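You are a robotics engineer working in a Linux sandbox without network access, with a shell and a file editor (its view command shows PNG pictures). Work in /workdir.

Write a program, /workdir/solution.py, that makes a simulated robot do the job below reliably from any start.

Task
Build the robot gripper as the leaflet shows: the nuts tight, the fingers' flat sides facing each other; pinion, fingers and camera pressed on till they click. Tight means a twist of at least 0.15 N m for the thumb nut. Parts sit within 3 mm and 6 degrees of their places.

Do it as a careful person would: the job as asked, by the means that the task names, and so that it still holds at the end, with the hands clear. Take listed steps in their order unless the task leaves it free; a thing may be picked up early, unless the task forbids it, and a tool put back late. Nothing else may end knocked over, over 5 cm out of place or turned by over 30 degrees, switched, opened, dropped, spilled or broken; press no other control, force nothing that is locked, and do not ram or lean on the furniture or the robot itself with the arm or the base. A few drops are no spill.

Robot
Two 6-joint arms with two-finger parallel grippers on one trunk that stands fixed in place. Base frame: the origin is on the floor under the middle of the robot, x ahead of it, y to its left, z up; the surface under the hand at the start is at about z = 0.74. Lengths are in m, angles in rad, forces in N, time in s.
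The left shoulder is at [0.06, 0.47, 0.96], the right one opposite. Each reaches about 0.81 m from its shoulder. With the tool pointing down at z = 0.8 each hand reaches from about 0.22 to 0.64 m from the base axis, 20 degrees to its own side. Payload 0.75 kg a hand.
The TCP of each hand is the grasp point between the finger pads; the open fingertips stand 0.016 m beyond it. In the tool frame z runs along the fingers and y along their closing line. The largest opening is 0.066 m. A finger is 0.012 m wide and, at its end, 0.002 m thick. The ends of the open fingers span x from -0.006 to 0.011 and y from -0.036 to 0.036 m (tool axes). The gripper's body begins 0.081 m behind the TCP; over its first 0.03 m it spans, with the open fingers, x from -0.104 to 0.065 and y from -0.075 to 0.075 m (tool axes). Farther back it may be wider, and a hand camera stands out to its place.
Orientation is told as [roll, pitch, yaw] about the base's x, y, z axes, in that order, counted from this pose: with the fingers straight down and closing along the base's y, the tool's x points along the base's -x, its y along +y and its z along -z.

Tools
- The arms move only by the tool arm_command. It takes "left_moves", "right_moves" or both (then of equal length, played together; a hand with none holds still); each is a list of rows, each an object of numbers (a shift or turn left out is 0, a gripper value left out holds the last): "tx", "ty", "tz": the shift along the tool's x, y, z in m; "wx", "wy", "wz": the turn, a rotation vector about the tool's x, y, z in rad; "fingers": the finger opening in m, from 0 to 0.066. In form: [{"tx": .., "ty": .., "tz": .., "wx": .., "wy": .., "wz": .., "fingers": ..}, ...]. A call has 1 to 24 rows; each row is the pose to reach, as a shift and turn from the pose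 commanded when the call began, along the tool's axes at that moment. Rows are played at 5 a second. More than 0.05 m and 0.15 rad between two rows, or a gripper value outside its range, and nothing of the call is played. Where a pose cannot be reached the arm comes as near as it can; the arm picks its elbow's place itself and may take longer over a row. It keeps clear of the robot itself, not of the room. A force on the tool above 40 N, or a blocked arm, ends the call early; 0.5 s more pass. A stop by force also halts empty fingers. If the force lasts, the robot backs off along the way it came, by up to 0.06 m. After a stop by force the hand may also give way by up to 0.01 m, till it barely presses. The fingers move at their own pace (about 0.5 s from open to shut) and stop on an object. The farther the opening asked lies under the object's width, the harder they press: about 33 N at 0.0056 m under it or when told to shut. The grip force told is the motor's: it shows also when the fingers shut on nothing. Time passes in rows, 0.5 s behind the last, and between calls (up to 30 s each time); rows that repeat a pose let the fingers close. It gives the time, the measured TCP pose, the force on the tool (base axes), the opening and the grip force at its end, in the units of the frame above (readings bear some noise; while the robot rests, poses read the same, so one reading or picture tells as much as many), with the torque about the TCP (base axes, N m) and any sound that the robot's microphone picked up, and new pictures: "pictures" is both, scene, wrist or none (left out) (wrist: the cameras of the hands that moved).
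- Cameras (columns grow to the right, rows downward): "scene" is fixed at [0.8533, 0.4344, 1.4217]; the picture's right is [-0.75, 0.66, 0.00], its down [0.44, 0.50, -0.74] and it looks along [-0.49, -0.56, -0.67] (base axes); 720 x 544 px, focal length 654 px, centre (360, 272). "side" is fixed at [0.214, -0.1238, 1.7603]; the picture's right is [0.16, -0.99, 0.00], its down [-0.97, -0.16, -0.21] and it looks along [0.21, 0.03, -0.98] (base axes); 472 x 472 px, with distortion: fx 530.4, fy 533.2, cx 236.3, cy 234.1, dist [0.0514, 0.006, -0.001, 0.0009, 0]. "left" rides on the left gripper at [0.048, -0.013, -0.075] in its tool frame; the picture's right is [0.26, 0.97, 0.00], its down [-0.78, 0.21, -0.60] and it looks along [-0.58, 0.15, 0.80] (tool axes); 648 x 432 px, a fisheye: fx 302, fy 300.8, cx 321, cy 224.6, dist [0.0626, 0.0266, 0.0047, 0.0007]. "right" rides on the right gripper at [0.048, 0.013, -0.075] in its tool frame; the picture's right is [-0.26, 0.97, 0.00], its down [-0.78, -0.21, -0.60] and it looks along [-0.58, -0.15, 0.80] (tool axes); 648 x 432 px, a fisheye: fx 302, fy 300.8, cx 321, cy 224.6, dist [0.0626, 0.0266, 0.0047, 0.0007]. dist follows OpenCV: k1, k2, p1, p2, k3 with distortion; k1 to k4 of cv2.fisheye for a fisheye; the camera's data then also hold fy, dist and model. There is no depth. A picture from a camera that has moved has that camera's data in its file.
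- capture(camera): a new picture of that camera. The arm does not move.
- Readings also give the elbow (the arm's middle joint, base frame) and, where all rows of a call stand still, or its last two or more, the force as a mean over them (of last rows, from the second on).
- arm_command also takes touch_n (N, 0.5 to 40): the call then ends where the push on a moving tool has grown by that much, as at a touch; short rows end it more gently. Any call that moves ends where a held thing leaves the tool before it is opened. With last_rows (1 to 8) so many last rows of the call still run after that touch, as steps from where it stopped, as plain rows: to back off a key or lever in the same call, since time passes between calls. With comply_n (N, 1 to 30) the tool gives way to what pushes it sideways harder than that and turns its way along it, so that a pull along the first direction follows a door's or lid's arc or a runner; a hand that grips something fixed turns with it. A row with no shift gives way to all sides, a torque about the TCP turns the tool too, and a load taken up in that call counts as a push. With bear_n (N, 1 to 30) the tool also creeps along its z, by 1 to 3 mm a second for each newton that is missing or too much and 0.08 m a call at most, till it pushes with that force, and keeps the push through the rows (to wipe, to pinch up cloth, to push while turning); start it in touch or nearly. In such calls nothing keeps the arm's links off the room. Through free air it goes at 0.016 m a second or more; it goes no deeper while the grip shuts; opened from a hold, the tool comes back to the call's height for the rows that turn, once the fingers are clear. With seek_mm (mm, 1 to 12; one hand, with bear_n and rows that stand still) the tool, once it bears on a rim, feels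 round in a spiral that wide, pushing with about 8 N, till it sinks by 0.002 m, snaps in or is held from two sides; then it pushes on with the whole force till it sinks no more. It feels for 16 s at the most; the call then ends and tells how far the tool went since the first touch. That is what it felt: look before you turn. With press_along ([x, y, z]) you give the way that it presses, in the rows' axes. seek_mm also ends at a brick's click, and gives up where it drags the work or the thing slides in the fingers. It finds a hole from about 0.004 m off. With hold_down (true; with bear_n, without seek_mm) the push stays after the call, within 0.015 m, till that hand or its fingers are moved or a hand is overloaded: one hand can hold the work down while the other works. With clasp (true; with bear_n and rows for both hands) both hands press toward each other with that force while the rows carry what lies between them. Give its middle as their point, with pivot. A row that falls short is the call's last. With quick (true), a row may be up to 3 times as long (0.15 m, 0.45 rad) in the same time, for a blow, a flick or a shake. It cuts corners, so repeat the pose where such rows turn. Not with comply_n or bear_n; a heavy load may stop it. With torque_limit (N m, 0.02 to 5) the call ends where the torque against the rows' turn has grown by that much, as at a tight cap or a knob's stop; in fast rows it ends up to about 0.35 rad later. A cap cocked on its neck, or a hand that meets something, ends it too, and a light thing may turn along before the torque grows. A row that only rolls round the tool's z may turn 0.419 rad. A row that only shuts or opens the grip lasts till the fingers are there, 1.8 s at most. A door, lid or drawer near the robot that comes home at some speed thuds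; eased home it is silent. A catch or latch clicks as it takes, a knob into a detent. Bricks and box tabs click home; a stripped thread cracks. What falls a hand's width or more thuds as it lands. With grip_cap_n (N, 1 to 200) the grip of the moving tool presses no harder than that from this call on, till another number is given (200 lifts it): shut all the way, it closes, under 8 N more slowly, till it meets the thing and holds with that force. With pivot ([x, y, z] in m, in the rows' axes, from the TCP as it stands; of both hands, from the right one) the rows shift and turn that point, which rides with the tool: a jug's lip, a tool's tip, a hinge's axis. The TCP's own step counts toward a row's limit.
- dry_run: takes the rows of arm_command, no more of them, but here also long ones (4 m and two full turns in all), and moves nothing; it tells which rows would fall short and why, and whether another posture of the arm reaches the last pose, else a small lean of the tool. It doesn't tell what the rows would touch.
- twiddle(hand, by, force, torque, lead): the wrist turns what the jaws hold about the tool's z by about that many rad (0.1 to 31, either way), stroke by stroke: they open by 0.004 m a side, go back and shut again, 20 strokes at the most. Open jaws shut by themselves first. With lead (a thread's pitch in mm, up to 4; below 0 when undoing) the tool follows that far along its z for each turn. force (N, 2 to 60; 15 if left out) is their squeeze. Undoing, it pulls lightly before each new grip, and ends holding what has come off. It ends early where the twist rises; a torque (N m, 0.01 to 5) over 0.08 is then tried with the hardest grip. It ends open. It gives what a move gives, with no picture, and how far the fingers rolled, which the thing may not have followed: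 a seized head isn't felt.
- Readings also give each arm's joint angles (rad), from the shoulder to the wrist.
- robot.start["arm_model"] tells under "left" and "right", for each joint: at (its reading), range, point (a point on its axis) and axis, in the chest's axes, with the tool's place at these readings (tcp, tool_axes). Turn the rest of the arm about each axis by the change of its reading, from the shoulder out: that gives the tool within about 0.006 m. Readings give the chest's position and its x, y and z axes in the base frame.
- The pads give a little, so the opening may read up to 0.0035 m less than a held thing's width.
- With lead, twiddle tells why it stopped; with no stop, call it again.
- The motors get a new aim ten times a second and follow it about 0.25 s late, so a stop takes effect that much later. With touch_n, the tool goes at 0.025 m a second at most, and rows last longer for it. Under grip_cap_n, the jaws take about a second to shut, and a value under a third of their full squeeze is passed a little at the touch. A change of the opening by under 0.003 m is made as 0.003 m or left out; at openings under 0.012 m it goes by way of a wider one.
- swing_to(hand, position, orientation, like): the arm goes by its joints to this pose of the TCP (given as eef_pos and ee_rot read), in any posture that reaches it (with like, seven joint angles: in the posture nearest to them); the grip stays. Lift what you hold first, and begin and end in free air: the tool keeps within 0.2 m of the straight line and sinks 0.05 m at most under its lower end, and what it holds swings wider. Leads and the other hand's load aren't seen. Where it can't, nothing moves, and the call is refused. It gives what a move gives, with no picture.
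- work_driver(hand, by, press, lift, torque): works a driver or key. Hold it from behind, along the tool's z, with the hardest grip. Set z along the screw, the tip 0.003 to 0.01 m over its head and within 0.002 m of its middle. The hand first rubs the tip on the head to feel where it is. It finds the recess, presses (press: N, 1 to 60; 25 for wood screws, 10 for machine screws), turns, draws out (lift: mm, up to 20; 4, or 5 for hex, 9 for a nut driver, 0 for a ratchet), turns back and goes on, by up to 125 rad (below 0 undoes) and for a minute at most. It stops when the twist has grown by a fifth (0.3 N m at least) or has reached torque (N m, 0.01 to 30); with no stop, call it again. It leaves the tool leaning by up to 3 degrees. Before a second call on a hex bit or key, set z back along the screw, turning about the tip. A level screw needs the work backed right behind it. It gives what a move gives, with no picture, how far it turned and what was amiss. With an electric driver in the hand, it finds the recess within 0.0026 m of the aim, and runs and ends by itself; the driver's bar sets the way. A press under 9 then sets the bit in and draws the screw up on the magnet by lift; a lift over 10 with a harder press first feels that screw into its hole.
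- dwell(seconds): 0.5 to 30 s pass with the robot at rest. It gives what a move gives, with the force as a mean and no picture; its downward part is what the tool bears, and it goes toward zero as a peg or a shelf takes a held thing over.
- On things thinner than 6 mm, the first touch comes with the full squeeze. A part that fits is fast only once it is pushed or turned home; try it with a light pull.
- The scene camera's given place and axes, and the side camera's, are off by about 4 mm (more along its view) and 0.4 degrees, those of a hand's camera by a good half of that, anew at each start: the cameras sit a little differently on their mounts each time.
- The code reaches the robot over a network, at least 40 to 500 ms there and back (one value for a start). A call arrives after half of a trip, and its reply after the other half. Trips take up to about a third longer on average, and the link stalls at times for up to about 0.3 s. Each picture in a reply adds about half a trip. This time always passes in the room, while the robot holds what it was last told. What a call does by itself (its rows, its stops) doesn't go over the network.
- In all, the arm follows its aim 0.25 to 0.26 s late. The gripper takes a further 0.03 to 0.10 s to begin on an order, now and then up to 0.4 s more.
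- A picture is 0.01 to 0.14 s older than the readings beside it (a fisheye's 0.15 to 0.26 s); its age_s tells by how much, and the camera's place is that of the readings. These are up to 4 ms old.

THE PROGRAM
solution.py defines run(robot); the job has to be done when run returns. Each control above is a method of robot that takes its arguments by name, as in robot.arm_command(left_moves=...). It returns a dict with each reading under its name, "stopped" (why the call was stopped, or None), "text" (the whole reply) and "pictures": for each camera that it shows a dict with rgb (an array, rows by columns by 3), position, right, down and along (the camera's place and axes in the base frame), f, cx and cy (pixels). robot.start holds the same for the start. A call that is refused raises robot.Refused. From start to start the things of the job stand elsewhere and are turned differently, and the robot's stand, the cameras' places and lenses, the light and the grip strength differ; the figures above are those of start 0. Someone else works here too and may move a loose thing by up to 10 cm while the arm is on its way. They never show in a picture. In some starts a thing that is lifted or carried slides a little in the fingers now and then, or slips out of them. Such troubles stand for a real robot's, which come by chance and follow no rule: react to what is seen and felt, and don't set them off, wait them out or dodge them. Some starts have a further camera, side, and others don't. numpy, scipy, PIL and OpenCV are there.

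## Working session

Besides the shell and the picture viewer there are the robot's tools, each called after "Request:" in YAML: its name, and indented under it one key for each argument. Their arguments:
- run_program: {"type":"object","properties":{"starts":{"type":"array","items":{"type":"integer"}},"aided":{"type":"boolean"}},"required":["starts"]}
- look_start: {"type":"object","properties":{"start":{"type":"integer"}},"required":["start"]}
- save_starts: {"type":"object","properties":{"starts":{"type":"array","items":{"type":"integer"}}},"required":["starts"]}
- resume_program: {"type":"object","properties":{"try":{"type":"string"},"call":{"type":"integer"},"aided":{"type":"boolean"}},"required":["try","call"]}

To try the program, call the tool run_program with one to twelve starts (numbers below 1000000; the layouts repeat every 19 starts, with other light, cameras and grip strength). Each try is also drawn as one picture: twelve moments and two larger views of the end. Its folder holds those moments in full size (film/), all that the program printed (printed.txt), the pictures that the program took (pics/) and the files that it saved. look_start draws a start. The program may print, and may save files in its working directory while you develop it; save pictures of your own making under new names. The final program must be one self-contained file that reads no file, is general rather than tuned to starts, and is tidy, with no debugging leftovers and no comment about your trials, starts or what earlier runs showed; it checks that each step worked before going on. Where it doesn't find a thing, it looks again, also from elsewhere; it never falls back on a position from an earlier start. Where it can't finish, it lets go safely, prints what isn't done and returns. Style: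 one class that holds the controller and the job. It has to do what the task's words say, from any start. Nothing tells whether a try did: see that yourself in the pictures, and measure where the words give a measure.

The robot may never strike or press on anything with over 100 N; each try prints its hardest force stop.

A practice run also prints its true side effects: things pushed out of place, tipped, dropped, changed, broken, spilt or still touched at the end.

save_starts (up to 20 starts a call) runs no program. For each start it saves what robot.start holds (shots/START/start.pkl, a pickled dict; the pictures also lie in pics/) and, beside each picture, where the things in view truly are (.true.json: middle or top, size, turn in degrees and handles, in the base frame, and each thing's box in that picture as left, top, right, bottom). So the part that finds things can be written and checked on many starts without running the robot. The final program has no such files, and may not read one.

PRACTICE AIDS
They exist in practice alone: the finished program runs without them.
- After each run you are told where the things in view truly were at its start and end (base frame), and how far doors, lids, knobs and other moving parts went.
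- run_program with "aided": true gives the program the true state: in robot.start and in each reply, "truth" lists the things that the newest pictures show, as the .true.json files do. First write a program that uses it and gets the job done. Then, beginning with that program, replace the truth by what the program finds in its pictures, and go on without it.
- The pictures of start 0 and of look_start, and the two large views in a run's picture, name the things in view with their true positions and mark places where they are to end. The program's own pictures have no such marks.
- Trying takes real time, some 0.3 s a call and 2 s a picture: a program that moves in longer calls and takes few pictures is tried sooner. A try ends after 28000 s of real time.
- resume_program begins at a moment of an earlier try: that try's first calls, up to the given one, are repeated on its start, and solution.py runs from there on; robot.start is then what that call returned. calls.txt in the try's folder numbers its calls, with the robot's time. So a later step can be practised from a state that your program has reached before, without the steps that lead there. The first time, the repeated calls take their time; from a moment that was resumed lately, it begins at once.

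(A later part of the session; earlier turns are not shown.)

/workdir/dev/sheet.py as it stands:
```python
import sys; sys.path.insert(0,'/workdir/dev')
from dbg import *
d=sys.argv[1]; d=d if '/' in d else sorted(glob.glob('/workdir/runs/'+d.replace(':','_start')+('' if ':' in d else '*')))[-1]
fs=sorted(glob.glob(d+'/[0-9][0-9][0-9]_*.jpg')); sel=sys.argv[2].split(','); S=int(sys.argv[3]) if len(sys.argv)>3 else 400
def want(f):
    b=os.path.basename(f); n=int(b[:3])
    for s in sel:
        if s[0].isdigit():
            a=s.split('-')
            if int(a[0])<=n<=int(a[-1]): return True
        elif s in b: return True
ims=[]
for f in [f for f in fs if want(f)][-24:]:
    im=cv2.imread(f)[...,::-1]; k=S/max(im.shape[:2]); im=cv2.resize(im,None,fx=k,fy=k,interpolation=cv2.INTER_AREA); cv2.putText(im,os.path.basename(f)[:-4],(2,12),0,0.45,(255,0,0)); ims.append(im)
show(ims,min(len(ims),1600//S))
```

```bash
cd /workdir; sed -n '/\[70 /,/\[86 /p' runs/033_start10/log.txt | cut -c1-150; grep -E '^\[15[0-3] ' runs/033_start0/log.txt | cut -c1-150; python dev/sheet.py 033:10 28-31,33-35 300; cp tmp/a.png tmp/b.png; python dev/sheet.py 033:0 123-130 400
```

```text
[70 236] down [ 0.4 -1.1  0.9  0.3 -0.  -0. ]
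[71 238] down [-0.6  2.5 -2.2 -0.2  0.1 -0.1]
[72 240] down [ 0.8 -2.5  1.3  0.3  0.1  0.1]
[73 241] shut left [-0.2 -2.2  1.5  0.2 -0.2  0.1] open 15.7 of 13.0 27.1
[74 243]   hold sup 0.34 n 140 in 0.70 [ -3.1  -5.2   2.8 -20.   10.4   0.3] #30
[74 243] ck held2 74
[75 249]   hold sup 0.46 n 132 in 0.86 [-0.2 -1.1 -0.4  9.1 -5.  -0.1] #31
[75 249]   assembly sup 0.65 n 376 [ 0.4 -0.6  1.3  0.2  0.3  0. ] #32
[75 249] TROUBLE the pinion cannot reach its place as it is held
[81 263] inspect pinion 0.96 rival 0.66 tilt 0 [-107.  192.    8.] #33
[81 263] MOVE pinion left final [15, 15] elbow [np.float64(1.49), np.float64(0.68)] w 13 [ 0.  0. 13.]
[82 271] hover 0.94 [ 0.2  0.1 -0.4  0.2  0.1 -0. ] #34
[83 274] down [ 0.1 -0.6 -0.4  0.2  0.1  0. ]
[84 275] shut left [-0.8 -0.5 -0.5  0.3 -0.1  0.2] open 11.8 of 13.0 27.4
[85 277]   hold sup 0.62 n 108 in 0.69 [-0.3  2.5 -0.1 -1.8  0.9  0. ] #35
[85 277] ck held2 85
[87 285]   hold sup 0.54 n 108 in 0.79 [ 0.   0.4 -0.2  1.4 -0.   0. ] #36
[87 285]   assembly sup 0.66 n 1097 [ 0.5 -0.5  0.5  0.5  0.2  0.2] #37
[88 288]   hold sup 0.54 n 109 in 0.80 [-0.   0.   0.1  0.4  0.   0. ] #38
[88 288]   assembly sup 0.66 n 1045 [ 0.5 -0.3  0.8  0.6  0.3  0.2] #39
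[88 288] TRY pinion 1 [-2.1  2.4] aim [0. 0.] z 1.3 [-0.6 -0.2 -0.2] enc 835.1 Fz 2.4 bias [ 1.7 -1.9  3. ] 
[89 292]   hold sup 0.49 n 110 in 0.82 [ 0.1 -0.   0.1 -0.1  0.  -0. ] #40
[89 292]   assembly sup 0.65 n 1017 [ 0.7 -0.5  0.4  0.6  0.2  0.3] #41
[89 292] TRY pinion 2 [ 1.6 -0.8] aim [0. 0.] z -0.5 [-0.4 -0.4  0.1] enc 832.6 Fz 5.7 bias [ 0.8 -1.5  3. ] 
[90 296]   hold sup 0.47 n 108 in 0.80 [-0.  -0.  -0.  -0.2  0.   0. ] #42
[90 296]   assembly sup 0.64 n 1019 [ 0.8 -0.4  0.5  0.6  0.2  0.2] #43
[90 296] TRY pinion 3 [ 0.7 -0.6] aim [0. 0.] z -2.6 [0.  0.  0.1] enc 830.8 Fz 3.0 bias [ 0.5 -1.2  3. ] 
[91 298] SINK left -0.6 F [-0.1 -0.1  6.8] [  1  18  14   0 -10   4] 
[92 300] PRESS 14 dz -0.7 F [-1.4  1.5 12.2] 
[93 301] PRESS 21 dz -1.3 F [ 4.7 -4.  19.7] ['heard: snap']
[94 303]   hold sup 0.48 n 109 in 0.77 [-0.  -0.1  0.3  0.1  0.   0. ] #44
[94 303]   assembly sup 0.69 n 976 [ 0.8 -0.2  1.   0.2 -0.1  0.3] #45
[94 303] HOME [-0.4  0.5 -0.7] [ 0.9  0.7 -0. ] F [-1.3  0.3 -0.6] True
[97 308]   assembly sup 0.73 n 1444 [ 0.6 -0.2  0.9  0.1  0.   0.2] #46
[97 308] PLACED pinion sup 0.65 n 168 [ 0.  0. -1.] [-0.  -0.6  0. ] #47
[97 308] DONE 2 pinion cpu 41 mem 245
[97 308] ck done2 97
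[99 315] inspect rack 1.05 rival 0.62 tilt 13 [-130. -229.   13.] #48
[99 315] MOVE rack right down [6, 6] elbow [np.float64(1.47), np.float64(0.65)] w 20 [ 0. 10. 13.]
[100 319] hover 0.99 [-0.7 -0.   0.4 -0.2  3.2  0.4] #49
[101 322] down [-0.5 -0.3 -0.3  0.1 -0.1  0. ]
[102 323] shut right [-0.6  0.   0.3  0.1 -0.2  0.2] open 19.2 of 20.0 27.1
[103 325]   hold sup 0.79 n 353 in 0.85 [-0.1  0.  -0.6 -0.  -1.3 -0.1] #50
[104 331]   hold sup 0.71 n 353 in 0.83 [-0.2  0.1 -0.2 -0.   0.3  0.1] #51
[108 338] inspect rack 1.07 rival 0.64 tilt 13 [-124.  -10.   13.] #52
[108 338] MOVE rack left final [43, 30] elbow [np.float64(1.26), np.float64(0.67)] w 20 [ 0. 10. 13.]
[112 354] hover 1.05 [-0.5  0.  -1.2  0.4  1.6 -0.1] #53
[113 356] down [ 0.4 -0.4 -0.  -0.  -0.1 -0. ]
[114 358] shut left [ 0.7  0.7  0.7 -0.2  0.1  0.2] open 19.2 of 20.0 26.9
[115 360]   hold sup 0.73 n 304 in 0.85 [ 0.5 -0.  -0.1  0.1 -0.5  0.2] #54
[115 360] ck held3 115
[116 363]   hold sup 0.64 n 306 in 0.82 [-0.   0.1  0.1 -0.   0.2 -0. ] #55
[116 363]   assembly sup 0.73 n 486 [ 1.1 -0.9  0.3 -0.3 -0.2  0. ] #56
[117 367]   hold sup 0.63 n 306 in 0.83 [-0.2 -0.   0.4 -0.1  0.8  0.1] #57
[117 367]   assembly sup 0.74 n 491 [ 1.1 -1.   0.5 -0.4 -0.6 -0. ] #58
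[117 367] TRY rack 1 [-1.1  0.6] aim [0. 0.] z 2.9 [ 0.4  1.5 -0.1] enc 832.4 Fz 3.4 bias [ 0.7 -0.5  2. ] 
[118 370]   hold sup 0.61 n 293 in 0.80 [-0.  -0.   0.2 -0.1 -0.1 -0. ] #59
[118 370]   assembly sup 0.72 n 498 [ 1.4 -0.6  0.2 -0.4 -0.8 -0.1] #60
[118 370] TRY rack 2 [-0.   1.2] aim [0. 0.] z -5.3 [ 0.2  0.4 -0.1] enc 823.4 Fz 2.3 bias [ 0.7 -1.2  2. ] 
[120 374] SINK left 0.2 F [-5.   5.1  4.8] [ 1 20  6 -4 -7 -1] 
[121 376] PRESS 10 dz -0.3 F [ 4.  -5.   8.9] 
[122 377]   hold sup 0.57 n 191 in 0.83 [ 0.  0.  0. -0.  0.  0.] #61
[122 377]   assembly sup 0.64 n 529 [ 2.4 -0.8  0.  -0.4 -1.2 -0.1] #62
[122 377] HOME [-0.1  1.2  0.4] [ 0.5  0.4 -0.1] F [ 1.1 -2.9  2.7] False
[122 377] LINE 1.2
[123 379]   hold sup 0.56 n 221 in 0.82 [ 0.1 -0.   0.1 -0.1 -0.3  0.2] #63
[123 379]   assembly sup 0.67 n 527 [ 2.3 -0.7  0.3 -0.4 -1.3 -0.1] #64
[123 379] LINE -0.0
[126 384]   assembly sup 0.63 n 1077 [ 0.9 -1.2  0.4 -0.6  0.1 -0.2] #65
[126 384] PLACED rack sup 0.60 n 229 [ 0.6 -0.2  0.7] [-0.6 -0.7 -0.2] #66
[126 384] DONE 3 rack cpu 45 mem 245
[126 384] ck done3 126
[129 394] inspect rack 1.04 rival 0.66 tilt 13 [-117. -346.   12.] #67
[130 400] inspect rack 1.00 rival 0.63 tilt 13 [-117. -346.   12.] #68
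[130 400] MOVE rack right down [6, 6] elbow [np.float64(1.65), np.float64(0.65)] w 20 [ 0. 10. 13.]
[132 410] hover 1.06 [-0.9 -0.   0.4 -0.3  2.8 -0.3] #69
[133 412] down [-0.   0.2 -0.8 -0.1  0.1  0.1]
[134 413] shut right [ 0.1 -0.1  0.1 -0.2  0.   0.1] open 19.2 of 20.0 26.7
[135 416]   hold sup 0.64 n 350 in 0.82 [0.  0.1 0.4 0.3 0.7 0.2] #70
[137 425]   hold sup 0.70 n 353 in 0.86 [-0.1  0.1 -0.4  0.  -1.5 -0. ] #71
[141 433] inspect rack 1.07 rival 0.60 tilt 13 [-125.  -11.   13.] #72
[141 433] MOVE rack left final [2, 15] elbow [np.float64(0.74), np.float64(0.79)] w 20 [ 0. 10. 13.]
[144 446] hover 0.94 [ 0.1 -1.   0.5 -0.1 -0.  -0.1] #73
[145 448] down [ 0.4  1.5  1.8 -0.3  0.1  0. ]
[146 450] down [-0.3 -1.3 -1.8  0.1  0.  -0.2]
[147 452] down [ 0.3  1.6  3.4 -0.3  0.   0. ]
[148 454] shut left [ 0.4  1.5  3.6 -0.2  0.  -0. ] open 19.2 of 20.0 27.4
[149 456]   hold sup 0.60 n 202 in 0.90 [-0.5 -0.1 -0.5 -0.2  1.9 -0.1] #74
[149 456] ck held4 149
[151 464]   hold sup 0.71 n 204 in 0.84 [ 0.  -0.1  0.1 -0.3  0.1  0.2] #75
[151 464]   assembly sup 0.66 n 592 [-0.   0.3 -2.   0.3  1.  -0. ] #76
[152 468]   hold sup 0.73 n 205 in 0.83 [ 0.1 -0.1 -0.1 -0.2 -0.1  0.1] #77
[152 468]   assembly sup 0.58 n 626 [-0.1 -0.7  0.4 -0.3  1.2  0. ] #78
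[152 468] TRY rack 1 [-1.7  0.9] aim [0. 0.] z 3.4 [ 0.7 -0.9 -0.1] enc 831.8 Fz 2.4 bias [ 1.3 -0.6  1.3] 
[153 471]   hold sup 0.70 n 207 in 0.82 [ 0.1 -0.  -0.1 -0.1 -0.1  0.1] #79
[153 471]   assembly sup 0.64 n 574 [ 0.1 -0.8  0.5 -0.4  1.1  0. ] #80
[153 471] TRY rack 2 [0.6 1.4] aim [0. 0.] z -5.3 [ 0.3 -0.2  0.2] enc 823.4 Fz 2.2 bias [ 1.  -1.4  1.3] 
[155 475] SINK left 4.2 F [-2.2  1.3 12.4] [ 3 27 12 -6 -9 -5] 
[156 478]   hold sup 0.72 n 214 in 0.82 [-0.   0.  -0.   0.   0.1  0.1] #81
[156 478]   assembly sup 0.61 n 537 [ 0.1 -0.9  0.3 -0.5  1.  -0.1] #82
[156 478] TRY rack 3 [ 0.4 -0.6] aim [0. 0.] z -4.2 [-0.  -0.2 -0. ] enc 824.4 Fz 2.9 bias [ 0.8 -1.1  1.3] 
[158 482] SINK left 1.0 F [-9.5  8.  10. ] [ 4 24  5 -3 -4  4] 
[159 484] PRESS 10 dz -0.3 F [-0.6 -0.1  9.4] 
[160 485]   hold sup 0.71 n 184 in 0.79 [ 0.  -0.1  0.4 -0.  -0.3  0.1] #83
[160 485]   assembly sup 0.68 n 562 [ 0.3 -0.9  0.4 -0.4  0.6 -0.2] #84
[160 485] HOME [-0.4 -0.4  1.2] [0.1 0.3 0.2] F [ 10.4 -10.8   1.9] False
[160 485] LINE -0.4
[163 490]   assembly sup 0.72 n 974 [ 0.2 -0.5  0.8 -0.2  0.4 -0.1] #85
[163 490] PLACED rack sup 0.64 n 241 [-0.4 -0.6  0.6] [ 0.4  1.  -0.1] #86
[163 490] DONE 4 rack cpu 50 mem 245
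[163 490] ck done4 163
[164 494] inspect keeper 0.99 rival 0.51 tilt 0 [ 43. 215.  14.] #87
[164 494] MOVE keeper left final [30, 30] elbow [np.float64(1.16), np.float64(0.66)] w 15 [0.  0.  3.5]
[166 507] hover 0.98 [ 0.2  0.5  0.4  0.1 -0.2  0. ] #88
[167 509] down [ 0.5  0.2 -0.  -0.2 -0.1 -0.2]
[168 510] shut left [ 1.9 -0.8  0.5  0.1  0.3  0.2] open 13.8 of 15.0 27.3
[169 512]   hold sup 0.79 n 297 in 0.62 [-0.1 -0.7  0.2  0.2  0.3  0. ] #89
[169 512] ck held5 169
[170 516]   hold sup 0.76 n 260 in 0.67 [ 0.1 -0.6  0.2  0.9  0.1 -0.2] #90
[170 516]   assembly sup 0.76 n 359 [ 0.   0.  -0.8  0.1  0.5  0.1] #91
[171 519]   hold sup 0.82 n 222 in 0.65 [ 0.   0.2 -0.  -0.4 -0.   0. ] #92
[171 519]   assembly sup 0.73 n 483 [ 0.4 -0.3  0.6 -0.   0.3  0.4] #93
[171 519] TRY keeper 1 [-0.6  1.9] aim [0. 0.] z 2.4 [ 0.  -0.3 -0.4] enc 834.1 Fz 2.3 bias [ 0.5 -1.3  2. ] 
[172 523]   hold sup 0.88 n 190 in 0.66 [-0.  -0.1  0.1 -0.1 -0.  -0. ] #94
[172 523]   assembly sup 0.71 n 450 [ 0.3 -0.3  0.7 -0.1  0.3  0.3] #95
[172 523] TRY keeper 2 [-0.2 -0.2] aim [0. 0.] z -4.4 [-0.2 -0.2 -0.3] enc 827.2 Fz 1.9 bias [ 0.6 -1.3  2. ] 
[173 525] SINK left 3.3 F [ 2.  -2.3  3.1] [ 2 20  3 -3  0  3] 
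[174 526]   hold sup 0.89 n 186 in 0.65 [ 0.  -0.1  0.1  0.  -0.  -0. ] #96
[174 526]   assembly sup 0.70 n 494 [ 2.1 -0.8  0.2 -0.1  0.   0.3] #97
[174 526] HOME [-0.4 -0.7  5.4] [-0.3 -0.2 -0.2] F [ 8.1 -5.4 -0.1] False
[177 532]   assembly sup 0.72 n 1069 [ 0.  -0.3  1.6 -0.1  0.9  0. ] #98
[177 532] PLACED keeper sup 0.90 n 218 [ 0.1 -0.4  0.2] [-0.1 -0.3  0. ] #99
[177 532] DONE 5 keeper cpu 56 mem 245
[177 532] ck done5 177
[178 535] inspect keeper 1.03 rival 0.48 tilt 0 [ 89. 216.  14.] #100
[178 535] MOVE keeper left final [15, 15] elbow [np.float64(0.74), np.float64(0.7)] w 15 [0.  0.  3.5]
[179 541] hover 0.97 [ 0.2 -0.7  0.8  0.5  0.2  0.1] #101
[180 544] down [ 0.9 -0.6 -0.4  0.1  0.1 -0.2]
[181 545] shut left [ 1.2 -1.  -0.4  0.2  0.2 -0.2] open 13.8 of 15.0 27.0
[182 547]   hold sup 0.83 n 250 in 0.87 [-0.2 -0.1 -0.1  0.3  0.4 -0.4] #102
[182 547] ck held6 182
[183 551]   hold sup 0.87 n 229 in 0.87 [ 0.1 -0.2  0.3 -0.   0.2 -0.1] #103
[183 551]   assembly sup 0.62 n 382 [ 0.7 -0.5  0.7 -0.2  0.1  0.1] #104
[184 554]   hold sup 0.88 n 219 in 0.86 [ 0.  -0.1  0.1 -0.   0.2 -0. ] #105
[184 554]   assembly sup 0.63 n 374 [ 1.1 -0.5  1.  -0.3  0.1  0.1] #106
[184 554] TRY keeper 1 [-0.7 -0.7] aim [0. 0.] z 4.0 [ 0.4 -0.  -0.1] enc 838.4 Fz 3.3 bias [0.6 0.5 0.9] 
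[185 558]   hold sup 0.88 n 205 in 0.87 [ 0.  -0.  -0.   0.   0.1 -0. ] #107
[185 558]   assembly sup 0.59 n 393 [ 0.8 -0.5  1.2 -0.3  0.1 -0.1] #108
[185 558] TRY keeper 2 [-0.4  0.1] aim [0. 0.] z -4.6 [ 0.1 -0.1  0. ] enc 829.9 Fz 3.0 bias [0.8 0.4 0.9] 
[186 560] SINK left 3.0 F [-0.1  1.1  3.3] [ 2 16  9 -2 -7  4] 
[187 561]   hold sup 0.89 n 160 in 0.84 [ 0.   0.6 -0.  -0.4 -0.   0.1] #109
[187 561]   assembly sup 0.67 n 362 [ 0.9 -0.4  0.9 -0.3  0.1  0.1] #110
[187 561] HOME [-0.8  0.6  2.8] [-0.3  0.  -0.1] F [ 2.6 -2.1  0.1] False
[190 566]   assembly sup 0.63 n 1117 [ 0.9 -1.   2.1 -0.5 -0.2  0. ] #111
[190 566] PLACED keeper sup 0.86 n 202 [-0.3  0.4 -1.2] [ 0.4 -0.2  0.1] #112
[190 566] DONE 6 keeper cpu 62 mem 245
[190 566] ck done6 190
[191 570] inspect nut 0.89 rival 0.76 tilt 1 [104. -38.   9.] #113
[193 578] inspect nut 0.93 rival 0.79 tilt 1 [105. -38.   9.] #114
[193 578] TROUBLE no grip takes the nut to its place
[195 586] inspect nut 1.00 rival 0.85 tilt 0 [ -87. -163.    8.] #115
[195 586] MOVE nut left final [30, 30] elbow [np.float64(0.48), np.float64(1.16)] w 22 [ 0.  0. 10.]
[196 593] hover 1.01 [-1.   0.3  0.8  0.1  0.2 -0. ] #116
[197 595] down [ 1.3 -1.6  0.2  0.3  0.1  0.1]
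[198 597] down [ 0.5  2.1  0.9  0.1 -0.1 -0.1]
[199 599] down [-0.4 -0.6 -0.9 -0.2 -0.1 -0.1]
[200 600] shut left [-0.4 -0.3  0.4 -0.2 -0.1 -0.1] open 19.5 of 21.5 26.9
[201 602]   hold sup 0.84 n 121 in 0.81 [ 0.4 -1.1 -1.  -0.   0.1  0. ] #117
[201 602] ck held7 201
[202 608]   hold sup 0.82 n 119 in 0.88 [ 0.1 -0.3 -0.3 -0.1  0.2  0. ] #118
[202 608]   assembly sup 0.64 n 550 [ 1.6  0.2 -0.3  0.2 -1.1  0.1] #119
[203 611]   hold sup 0.80 n 120 in 0.84 [-0.2  0.3  0.2 -0.  -0.   0. ] #120
[203 611]   assembly sup 0.63 n 601 [ 1.6  0.3  0.4  0.3 -1.3  0.2] #121
[203 611] TRY nut 1 [-0.3  1.3] aim [0. 0.] z 3.1 [-0.1  1.4 -0.3] enc 845.3 Fz 2.9 bias [ 0.  -1.   1.7] 
[204 614]   hold sup 0.80 n 120 in 0.83 [-0.1  0.2 -0.1  1.2  0.7  0. ] #122
[204 614]   assembly sup 0.63 n 578 [ 0.5 -0.1  0.6  0.1 -0.2  0.1] #123
[204 614] TRY nut 2 [-0.6  0. ] aim [0. 0.] z -1.1 [ 0.2  0.7 -0. ] enc 840.7 Fz 6.7 bias [ 0.2 -1.   1.7] 
[205 619]   hold sup 0.84 n 121 in 0.86 [-0.  -0.  -0.1 -0.3  0.2 -0. ] #124
[205 619]   assembly sup 0.72 n 952 [ 1.2  0.   1.   0.3 -0.2  0.2] #125
[206 621]   hold sup 0.84 n 122 in 0.84 [ 0.   0.1 -0.1  0.4  0.3  0. ] #126
[206 621]   assembly sup 0.65 n 988 [ 0.8  0.7  1.9  0.9 -0.8  0.3] #127
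[206 621] PULL [0.5 0.5 5.9] [0.2 0.3 5.6] rise 1.7 15
[211 635]   assembly sup 0.60 n 476 [ 0.3 -0.5  0.9 -0.2  0.2  0.1] #128
[212 637] down [-0.2  0.3  1.   0.1 -0.  -0.1]
[214 645]   turned  twist -0.04 [ 2 19 -7  5  2 -1] [-13.8   8.    2.2] [-0.27, -0.23, 0.13]
[214 645] STROKE left tilt 29 20 of 20 turns 0.72 False 20.8
[219 660]   turned  twist -0.06 [ 1 20 -4  8  0 -3] [-14.4   7.7   2.9] [-0.13, -0.16, 0.14]
[219 660] STROKE left tilt 29 20 of 20 turns 1.14 False 20.5
[224 675]   turned  twist -0.04 [  2  23 -12   7   6  -1] [-14.7   7.5   2.3] [-0.06, -0.19, 0.15]
[224 675] STROKE left tilt 29 20 of 20 turns 1.55 False 19.5
[229 690]   turned  twist -0.03 [ 1 20 -3  5 -1  0] [-14.    7.4   2.6] [-0.23, -0.2, 0.13]
[229 690] STROKE left tilt 29 20 of 20 turns 1.97 False 20.5
[234 706]   turned  twist 0.01 [ 2 19 -1  4 -1  3] [-14.2   8.1   3.8] [-0.2, -0.13, 0.12]
[234 706] STROKE left tilt 29 20 of 20 turns 2.38 False 20.8
[239 723]   turned  twist -0.03 [ 0 19 -2  6  0  0] [-14.1   7.8   3.8] [-0.13, -0.19, 0.13]
[239 723] STROKE left tilt 29 20 of 20 turns 2.79 False 19.5
[244 738]   turned  twist -0.05 [ 3 20 -4  4  2 -1] [-14.    7.    2.3] [-0.15, -0.21, 0.12]
[244 738] STROKE left tilt 29 20 of 20 turns 3.21 False 20.2
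[249 753]   turned  twist -0.06 [ 3 21 -8  7  4 -3] [-13.8   7.3   2.9] [-0.13, -0.22, 0.13]
[249 753] STROKE left tilt 29 20 of 20 turns 3.62 False 20.8
[254 768]   turned  twist -0.04 [ 3 18  0  5  0 -1] [-14.8   7.6   3.3] [-0.15, -0.21, 0.1]
[254 768] STROKE left tilt 29 20 of 20 turns 4.03 False 19.5
[259 783]   turned  twist -0.09 [  4  24 -12   7   8  -6] [-13.6   6.9   2.4] [-0.06, -0.3, 0.14]
[259 783] STROKE left tilt 29 20 of 20 turns 4.45 False 19.5
[264 798]   turned  twist -0.09 [  1  23 -10   6   6  -5] [-12.9   7.5   2.5] [-0.15, -0.23, 0.12]
[264 798] STROKE left tilt 29 20 of 20 turns 4.86 False 20.8
[269 813]   turned  twist -0.03 [ 2 19  0  4 -2  0] [-9.2  4.6  3.4] [-0.1, -0.18, 0.12]
[269 813] STROKE left tilt 29 20 of 20 turns 5.28 False 20.8
[274 828]   turned  twist -0.05 [  3  25 -14   8  10  -2] [-14.6   7.    2.9] [-0.05, -0.13, 0.13]
[274 828] STROKE left tilt 29 20 of 20 turns 5.69 False 19.5
[279 844]   turned  twist 0.18 [ 4 20 -7  8  7 18] [-14.2   6.6   2.5] [-0.03, -0.23, 0.32]
[280 845]   creep 1 twist 0.21 q5 1.554 [  5  23 -10   5  11  21] [-0.13, -0.2, 0.35] 19.5 
[281 847]   creep 2 twist 0.19 q5 1.589 [  5  24 -14   9  16  19] [0.06, -0.24, 0.32] 19.5 
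[282 848]   creep 3 twist 0.28 q5 1.615 [ 6 21 -7  9 15 27] [-0.02, 0.06, 0.28] 19.5 
[282 848] STROKE left tilt 29 20 of 20 turns 6.10 True 19.5
[285 853]   assembly sup 0.72 n 1401 [ 1.  -0.3  0.7  0.1 -0.2 -0. ] #129
[285 853] PLACED nut sup 0.81 n 153 [0.3 1.  1.1] [ 0.2 -0.2  0.2] #130
[285 853] DONE 7 nut cpu 75 mem 245
[285 853] ck done7 285
[287 862] inspect nut 0.94 rival 0.79 tilt 0 [ 104. -216.   10.] #131
[288 867] inspect nut 0.92 rival 0.79 tilt 0 [ 104. -216.    9.] #132
[288 867] MOVE nut right final [30, 30] elbow [np.float64(0.86), np.float64(0.76)] w 22 [ 0.  0. 10.]
[289 874] hover 0.96 [-1.6 -0.   0.1 -0.   0.3  0. ] #133
[290 876] down [ 1.6 -0.1  0.2 -0.2  0.1 -0.1]
[291 878] down [ 0.5 -0.4  0.4  0.   0.  -0.1]
[292 880] shut right [ 0.2 -0.2  0.4  0.   0.  -0.1] open 20.5 of 21.5 26.7
[293 882]   hold sup 0.81 n 132 in 0.93 [ 0.9  0.  -0.4 -0.1 -0.4  0. ] #134
[293 882] ck held8 293
[294 887]   hold sup 0.83 n 130 in 0.82 [ 0.1 -0.  -0.1 -0.  -0.1  0. ] #135
[294 887]   assembly sup 0.70 n 801 [ 0.5 -0.1  0.1 -0.3  0.3 -0.3] #136
[295 890]   hold sup 0.80 n 118 in 0.83 [ 0.7  0.   0.  -0.2 -0.  -0. ] #137
[295 890]   assembly sup 0.70 n 755 [ 0.6 -0.5  0.7  0.1 -0.8 -0.6] #138
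[295 890] TRY nut 1 [ 0.4 -0.5] aim [0. 0.] z -1.2 [-0.5  1.   0.1] enc 840.0 Fz 0.8 bias [-0.2  1.   5. ] 
[296 894]   hold sup 0.82 n 117 in 0.85 [ 0.2 -0.  -0.2  0.1  0.6  0. ] #139
[296 894]   assembly sup 0.57 n 726 [ 0.8  0.2 -0.3 -0.7  0.4  0.1] #140
[296 894] TRY nut 2 [-0.6 -1.3] aim [0. 0.] z -0.4 [ 0.5 -0.9 -0.8] enc 840.1 Fz 3.0 bias [0.2 1.8 5. ] 
[297 897]   hold sup 0.81 n 118 in 0.83 [-0.3  0.  -0.1  0.1  0.7  0. ] #141
[297 897]   assembly sup 0.68 n 784 [ 0.8  1.  -0.1  0.2  0.4  0.5] #142
[298 900]   hold sup 0.82 n 117 in 0.84 [ 0.2 -0.  -0.   0.1 -0.4 -0. ] #143
[298 900]   assembly sup 0.69 n 786 [ 0.1  0.1  0.4 -0.   0.2  0.1] #144
[298 900] PULL [-1.6 -0.6  6.9] [-1.6 -0.6  6.9] rise 1.0 9
[302 911]   assembly sup 0.56 n 1083 [ 1.   0.6  0.2 -0.1 -0.1  0. ] #145
[303 914] down [ 2.2  0.1  0.5 -0.1  0.1  0.2]
[304 916] down [-0.5  0.5 -0.5 -0.2  0.  -0.1]
[306 922]   turned  twist -0.02 [  4  24 -13   2   8   1] [ -7.6 -11.3   2.5] [0.09, -0.03, 0.11]
[306 922] STROKE right tilt 38 12 of 12 turns 0.43 False 19.8
[311 935]   turned  twist -0.10 [  2  22 -13   8   5  -5] [-11.6 -13.2   2.6] [0.11, -0.05, 0.13]
[311 935] STROKE right tilt 38 12 of 12 turns 0.68 False 19.5
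[316 947]   turned  twist -0.04 [ 3 18 -4 -1 -1 -1] [-10.2 -14.2   3.4] [0.31, -0.09, 0.1]
[316 947] STROKE right tilt 37 12 of 12 turns 0.93 False 19.8
[321 960]   turned  twist -0.02 [  2  21 -10   2   2   1] [-11.  -14.    3.3] [0.08, -0.04, 0.12]
[321 960] STROKE right tilt 37 12 of 12 turns 1.18 False 19.5
[326 972]   turned  twist -0.14 [  0  23 -17   9   5  -9] [-10.3 -14.5   2.2] [0.14, -0.15, 0.09]
[326 972] STROKE right tilt 38 12 of 12 turns 1.43 False 19.5
[331 985]   turned  twist -0.07 [  1  29 -26   7  14  -3] [ -9.  -12.7   1.3] [0.09, -0.24, 0.18]
[331 985] STROKE right tilt 38 12 of 12 turns 1.68 False 19.5
[336 998]   turned  twist 0.05 [  3  23 -11  -2   3   7] [ -9.2 -12.7   3.6] [0.09, -0.13, 0.1]
[336 998] STROKE right tilt 37 12 of 12 turns 1.92 False 19.5
[341 1011]   turned  twist -0.22 [  0  29 -29  12  15 -15] [-10.4 -13.1   3.1] [0.2, -0.07, 0.11]
[341 1011] STROKE right tilt 38 12 of 12 turns 2.17 False 19.5
[346 1024]   turned  twist -0.09 [  2  26 -22   5  12  -4] [ -9.2 -13.1   3.4] [0.19, -0.12, 0.07]
[346 1024] STROKE right tilt 38 12 of 12 turns 2.42 False 19.5
[351 1036]   turned  twist -0.04 [  1  27 -22   5  10   0] [ -8.  -13.    2.5] [0.21, -0.1, 0.12]
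[351 1036] STROKE right tilt 38 12 of 12 turns 2.67 False 19.5
[356 1049]   turned  twist -0.02 [  1  24 -17   5   8   1] [-10.3 -13.2   3. ] [0.18, -0.07, 0.12]
[356 1049] STROKE right tilt 38 12 of 12 turns 2.92 False 19.5
[361 1062]   turned  twist -0.12 [  0  28 -25   9  13  -7] [ -9.2 -13.5   1.9] [0.12, -0.21, 0.11]
[361 1062] STROKE right tilt 38 12 of 12 turns 3.17 False 19.5
[366 1075]   turned  twist -0.01 [  1  23 -14   3   4   2] [-10.5 -14.    3.7] [0.09, -0.11, 0.13]
[366 1075] STROKE right tilt 37 12 of 12 turns 3.41 False 19.5
[371 1088]   turned  twist -0.15 [  0  24 -18   8   7  -9] [-10.3 -12.6   2.8] [0.21, -0.11, 0.14]
[371 1088] STROKE right tilt 38 12 of 12 turns 3.66 False 19.5
[376 1100]   turned  twist 0.08 [  2  26 -19   1  11   9] [ -9.  -12.4   3.2] [0.08, -0.14, 0.1]
[376 1100] STROKE right tilt 37 12 of 12 turns 3.91 False 19.5
[381 1112]   turned  twist -0.01 [ 2 21 -7  0  0  2] [-11.5 -14.7   3.7] [0.12, -0.12, 0.17]
[381 1112] STROKE right tilt 37 12 of 12 turns 4.16 False 19.5
[386 1125]   turned  twist -0.12 [  0  23 -13   9   2  -7] [-10.2 -13.8   2.4] [0.22, -0.07, 0.13]
[386 1125] STROKE right tilt 38 12 of 12 turns 4.41 False 19.5
[391 1138]   turned  twist -0.07 [  0  27 -21   5   8  -2] [ -9.1 -14.    2.2] [0.18, -0.06, 0.09]
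[391 1138] STROKE right tilt 38 12 of 12 turns 4.66 False 19.5
[396 1151]   turned  twist -0.01 [  2  24 -17   2   7   2] [-10.2 -13.9   3.6] [0.23, -0.09, 0.05]
[396 1151] STROKE right tilt 37 12 of 12 turns 4.90 False 19.5
[401 1163]   turned  twist -0.08 [ 2 22 -7  0 -2 -4] [-11.2 -13.3   3.4] [0.32, -0.04, 0.13]
[401 1163] STROKE right tilt 37 12 of 12 turns 5.15 False 19.5
[406 1174]   turned  twist -0.09 [ 2 22 -7 -3 -1 -5] [ -9.5 -13.3   2.4] [0.33, -0.07, 0.12]
[406 1174] STROKE right tilt 37 12 of 12 turns 5.40 False 19.5
[411 1187]   turned  twist -0.16 [  0  23 -11   9   1 -10] [ -7.  -10.1   3.9] [0.04, -0.01, 0.06]
[411 1187] STROKE right tilt 38 12 of 12 turns 5.65 False 19.5
[416 1200]   turned  twist -0.05 [  2  25 -14   2   4  -1] [ -9.6 -13.2   3.3] [0.31, -0.1, 0.12]
[416 1200] STROKE right tilt 37 12 of 12 turns 5.90 False 19.5
[422 1213] anchor right True [ 0  0  1 -2 -1  5]
[422 1213]   turned stopped in row 6 (right hand): the torque grew by the amount twist 0.03 [ 0  0  1 -2 -1  5] [ 4.   2.1 -0.9] [0.0, 0.37, 0.24]
[423 1214]   creep 1 twist 0.04 q5 -0.495 [  7 -16   9   4 -11   6] [-0.22, 0.3, 0.16] 19.5 
[424 1216]   creep 2 twist 0.17 q5 -0.431 [  7 -19   9   9 -12  16] [-0.21, 0.22, 0.16] 19.5 
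[425 1217]   creep 3 twist 0.43 q5 -0.376 [ 11 -21   4  -1  -3  36] [-0.43, 0.06, 0.24] 19.5 
[425 1217] STROKE right tilt 40 4 of 12 turns 5.98 True 19.5
[428 1222]   assembly sup 0.63 n 1390 [ 0.5 -0.2 -0.1 -0.4  0.4 -0.1] #146
[428 1222] PLACED nut sup 0.76 n 153 [-0.9 -0.9  0.7] [ 0.3 -0.4  0.1] #147
[428 1222] DONE 8 nut cpu 82 mem 245
[428 1222] ck done8 428
[429 1226] inspect nut 0.97 rival 0.82 tilt 1 [ 108. -319.    9.] #148
[430 1232] inspect nut 0.93 rival 0.77 tilt 1 [ 108. -319.    9.] #149
[430 1232] MOVE nut right down [14, 15] elbow [np.float64(0.87), np.float64(0.78)] w 22 [ 0.  0. 10.]
[431 1240] hover 0.94 [0.  0.  0.4 0.1 0.1 0. ] #150
[432 1242] down [ 0.8 -0.5  0.4  0.1  0.1  0.1]
[433 1244] shut right [-0.7 -0.   0.5 -0.  -0.   0.1] open 19.8 of 21.5 27.2
[434 1246]   hold sup 0.81 n 108 in 0.88 [ 0.6  0.3 -0.1  0.2 -0.6  0. ] #151
[435 1251]   hold sup 0.83 n 108 in 0.85 [ 0.1 -0.  -0.2 -0.2  0.1  0. ] #152
[439 1259] inspect nut 1.01 rival 0.83 tilt 0 [-127.  -10.    8.] #153
[439 1259] MOVE nut left final [0, 0] elbow [np.float64(0.92), np.float64(0.73)] w 22 [ 0.  0. 10.]
[441 1271] hover 0.97 [ 0.9 -0.3  0.6  0.   0.   0. ] #154
[442 1274] down [ 0.3  0.8 -0.4 -0.1  0.1  0.1]
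[443 1275] shut left [-0.5  1.3  1.1 -0.2 -0.1  0.1] open 19.5 of 21.5 26.7
[445 1279] anchor left True [ 0  0  1  0 -4  2]
[445 1279] TROUBLE the nut slipped out of the fingers
[448 1285] inspect nut 0.89 rival 0.76 tilt 0 [105. -38.   9.] #155
[450 1292] inspect nut 0.92 rival 0.80 tilt 1 [106. -38.   9.] #156
[450 1292] TROUBLE no grip takes the nut to its place
[452 1300] inspect nut 0.95 rival 0.82 tilt 1 [106. -37.  10.] #157
[454 1308] inspect nut 0.91 rival 0.79 tilt 1 [106. -38.   9.] #158
[454 1308] TROUBLE no grip takes the nut to its place
[466 1350] survey 10
[467 1355] inspect nut 1.00 rival 0.82 tilt 0 [-127.  -10.    8.] #159
[467 1355] MOVE nut left final [0, 0] elbow [np.float64(0.92), np.float64(0.73)] w 22 [ 0.  0. 10.]
[469 1368] hover 0.99 [ 0.7  0.2  0.7  0.1 -0.1  0. ] #160
[470 1370] down [-1.2 -0.7 -0.6  0.1 -0.2  0. ]
[471 1372] down [ 1.4  2.6  3.  -0.2  0.2 -0.1]
[472 1374] down [-0.8 -2.3 -2.5  0.5 -0.3 -0.2]
[473 1376] shut left [-0.4 -1.4 -0.8  0.1 -0.1 -0.2] open 20.8 of 21.5 27.3
[474 1378]   hold sup 0.70 n 129 in 0.84 [ 0.3  0.  -0.4 -0.  -0.2 -0. ] #161
[474 1378] ck held9 474
[475 1384]   hold sup 0.72 n 129 in 0.77 [-0.  -0.   0.1  0.  -0.  -0. ] #162
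[475 1384]   assembly sup 0.58 n 515 [ 1.   0.7 -0.2 -0.1  0.6  0.5] #163
[476 1387]   hold sup 0.73 n 129 in 0.78 [ 0.   0.  -0.   0.1 -0.1 -0. ] #164
[476 1387]   assembly sup 0.57 n 481 [ 1.1  0.8 -0.  -0.1  0.7  0.6] #165
[476 1387] TRY nut 1 [-0.3 -0.6] aim [0. 0.] z 4.4 [ 0.2 -0.7 -0.6] enc 846.2 Fz 2.2 bias [0.2 0.5 0.5] 
[477 1391]   hold sup 0.73 n 127 in 0.76 [ 0.1  0.  -0.   0.1 -0.2 -0. ] #166
[477 1391]   assembly sup 0.58 n 498 [ 0.6  0.5  0.1 -0.1  0.7  0.3] #167
[477 1391] TRY nut 2 [-0.4 -0.5] aim [0. 0.] z -0.4 [-0.1 -0.3  0. ] enc 841.4 Fz 8.8 bias [0.5 0.8 0.5] 
[478 1396]   hold sup 0.69 n 129 in 0.77 [ 0.   0.1  0.  -0.  -0.  -0. ] #168
[478 1396]   assembly sup 0.72 n 700 [ 0.9  0.3  0.8 -0.5 -0.1 -0.2] #169
[479 1398]   hold sup 0.70 n 129 in 0.79 [-0.2 -0.1  0.1 -0.2  0.8 -0. ] #170
[479 1398]   assembly sup 0.74 n 697 [ 0.1  0.1  3.1  0.2 -0.  -0.1] #171
[479 1398] PULL [-0.  -0.5  6.5] [-0.1 -0.6  6.7] rise 3.3 18
[484 1411]   assembly sup 0.58 n 844 [0.6 0.5 0.1 0.2 0.3 0.1] #172
[485 1413] down [-0.1 -0.1  0.1  0.1  0.1 -0.1]
[488 1425]   turned  twist 0.07 [  0 -12   3  -1   0  10] [ 12.2 -10.   -2.8] [0.17, 0.24, 0.07]
[488 1425] STROKE left tilt 0 40 of 40 turns 1.20 False 20.8
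[495 1450]   turned  twist 0.08 [ 0 -9  0 -2  3 10] [ 13.  -10.4   0.3] [0.22, 0.32, 0.09]
[495 1450] STROKE left tilt 0 40 of 40 turns 2.03 False 19.5
[502 1475]   turned  twist 0.06 [  1 -14   7  -2  -4   9] [ 4.7 -4.1  0. ] [-0.09, -0.24, 0.01]
[502 1475] STROKE left tilt 0 40 of 40 turns 2.86 False 20.8
[509 1499]   turned  twist 0.08 [ -1 -12   4  -2   3  10] [ 14.6 -12.6  -0.3] [0.21, 0.36, 0.11]
[509 1499] STROKE left tilt 0 40 of 40 turns 3.68 False 19.5
[516 1524]   turned  twist 0.04 [  0 -16   8  -1  -2   6] [ 3.8 -2.8 -0.6] [-0.09, -0.24, -0.01]
[516 1524] STROKE left tilt 0 40 of 40 turns 4.51 False 20.8
[523 1549]   turned  twist 0.03 [ -1 -14   5  -2   2   6] [ 6.8 -6.8  0.3] [0.22, -0.06, -0.01]
[523 1549] STROKE left tilt 0 40 of 40 turns 5.34 False 19.5
[531 1575] anchor left True [ 0  0  1  0 -1  3]
[531 1575]   turned stopped in row 14 (left hand): the torque grew by the amount twist 0.00 [ 0  0  1  0 -1  3] [-5.4  4.4  0.1] [-0.07, -0.23, -0.02]
[532 1577]   creep 1 twist 0.21 q5 2.048 [ 0 -4  4  1  0 24] [-0.03, -0.19, 0.2] 20.8 
[533 1578]   creep 2 twist 0.27 q5 2.093 [-1 13  0  0  0 29] [-0.25, -0.12, 0.19] 20.8 
[533 1578] STROKE left tilt 0 37 of 40 turns 6.10 True 20.8
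[536 1583]   assembly sup 0.67 n 1418 [ 1.2  0.2  0.8  0.1 -0.2 -0.2] #173
[536 1583] PLACED nut sup 0.79 n 147 [0.4 0.1 0.7] [ 0.2 -0.5  0.1] #174
[536 1583] DONE 9 nut cpu 113 mem 245
[536 1583] ck done9 536
[537 1587] inspect nut 0.95 rival 0.83 tilt 1 [106. -36.  11.] #175
[539 1594] inspect nut 0.92 rival 0.79 tilt 1 [106. -38.   9.] #176
[539 1594] TROUBLE no grip takes the nut to its place
[541 1601] inspect nut 0.89 rival 0.76 tilt 1 [106. -38.   9.] #177
[543 1608] inspect nut 0.92 rival 0.79 tilt 2 [106. -38.   9.] #178
[543 1608] TROUBLE no grip takes the nut to its place
[545 1615] inspect nut 0.95 rival 0.81 tilt 1 [106. -37.  10.] #179
[547 1622] inspect nut 0.92 rival 0.78 tilt 1 [106. -38.   9.] #180
[547 1622] TROUBLE no grip takes the nut to its place
[558 1660] survey 9
[559 1666] inspect nut 0.88 rival 0.75 tilt 1 [105. -38.  10.] #181
[561 1676] inspect nut 0.92 rival 0.80 tilt 1 [106. -38.   9.] #182
[561 1676] TROUBLE no grip takes the nut to its place
[150 415] SINK left 0.4 F [ 3.3  3.2 10.2] [-2 21  9  3 -5  3] 
[151 417] PRESS 10 dz -0.1 F [ 5.8  6.5 10.7] 
[152 418]   hold sup 0.59 n 286 in 0.18 [  7.3  -0.3   0.6  -1.3 -20.    0.6] #127
[152 418]   assembly sup 0.69 n 1082 [-0.   0.4 -0.7 -0.2 -0.1  0.3] #128
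[152 418] HOME [-7.   2.2  1.1] [ 1.3 19.2  1. ] F [4.5 4.9 1.6] False
[152 418] LINE 2.2
[153 420]   hold sup 0.60 n 292 in 0.18 [ 0.1  0.1  0.  -0.  -0.1  0. ] #129
[153 420]   assembly sup 0.69 n 1092 [-0.1  0.6 -0.1 -0.2 -0.   0.2] #130
[153 420] LINE 1.0
```

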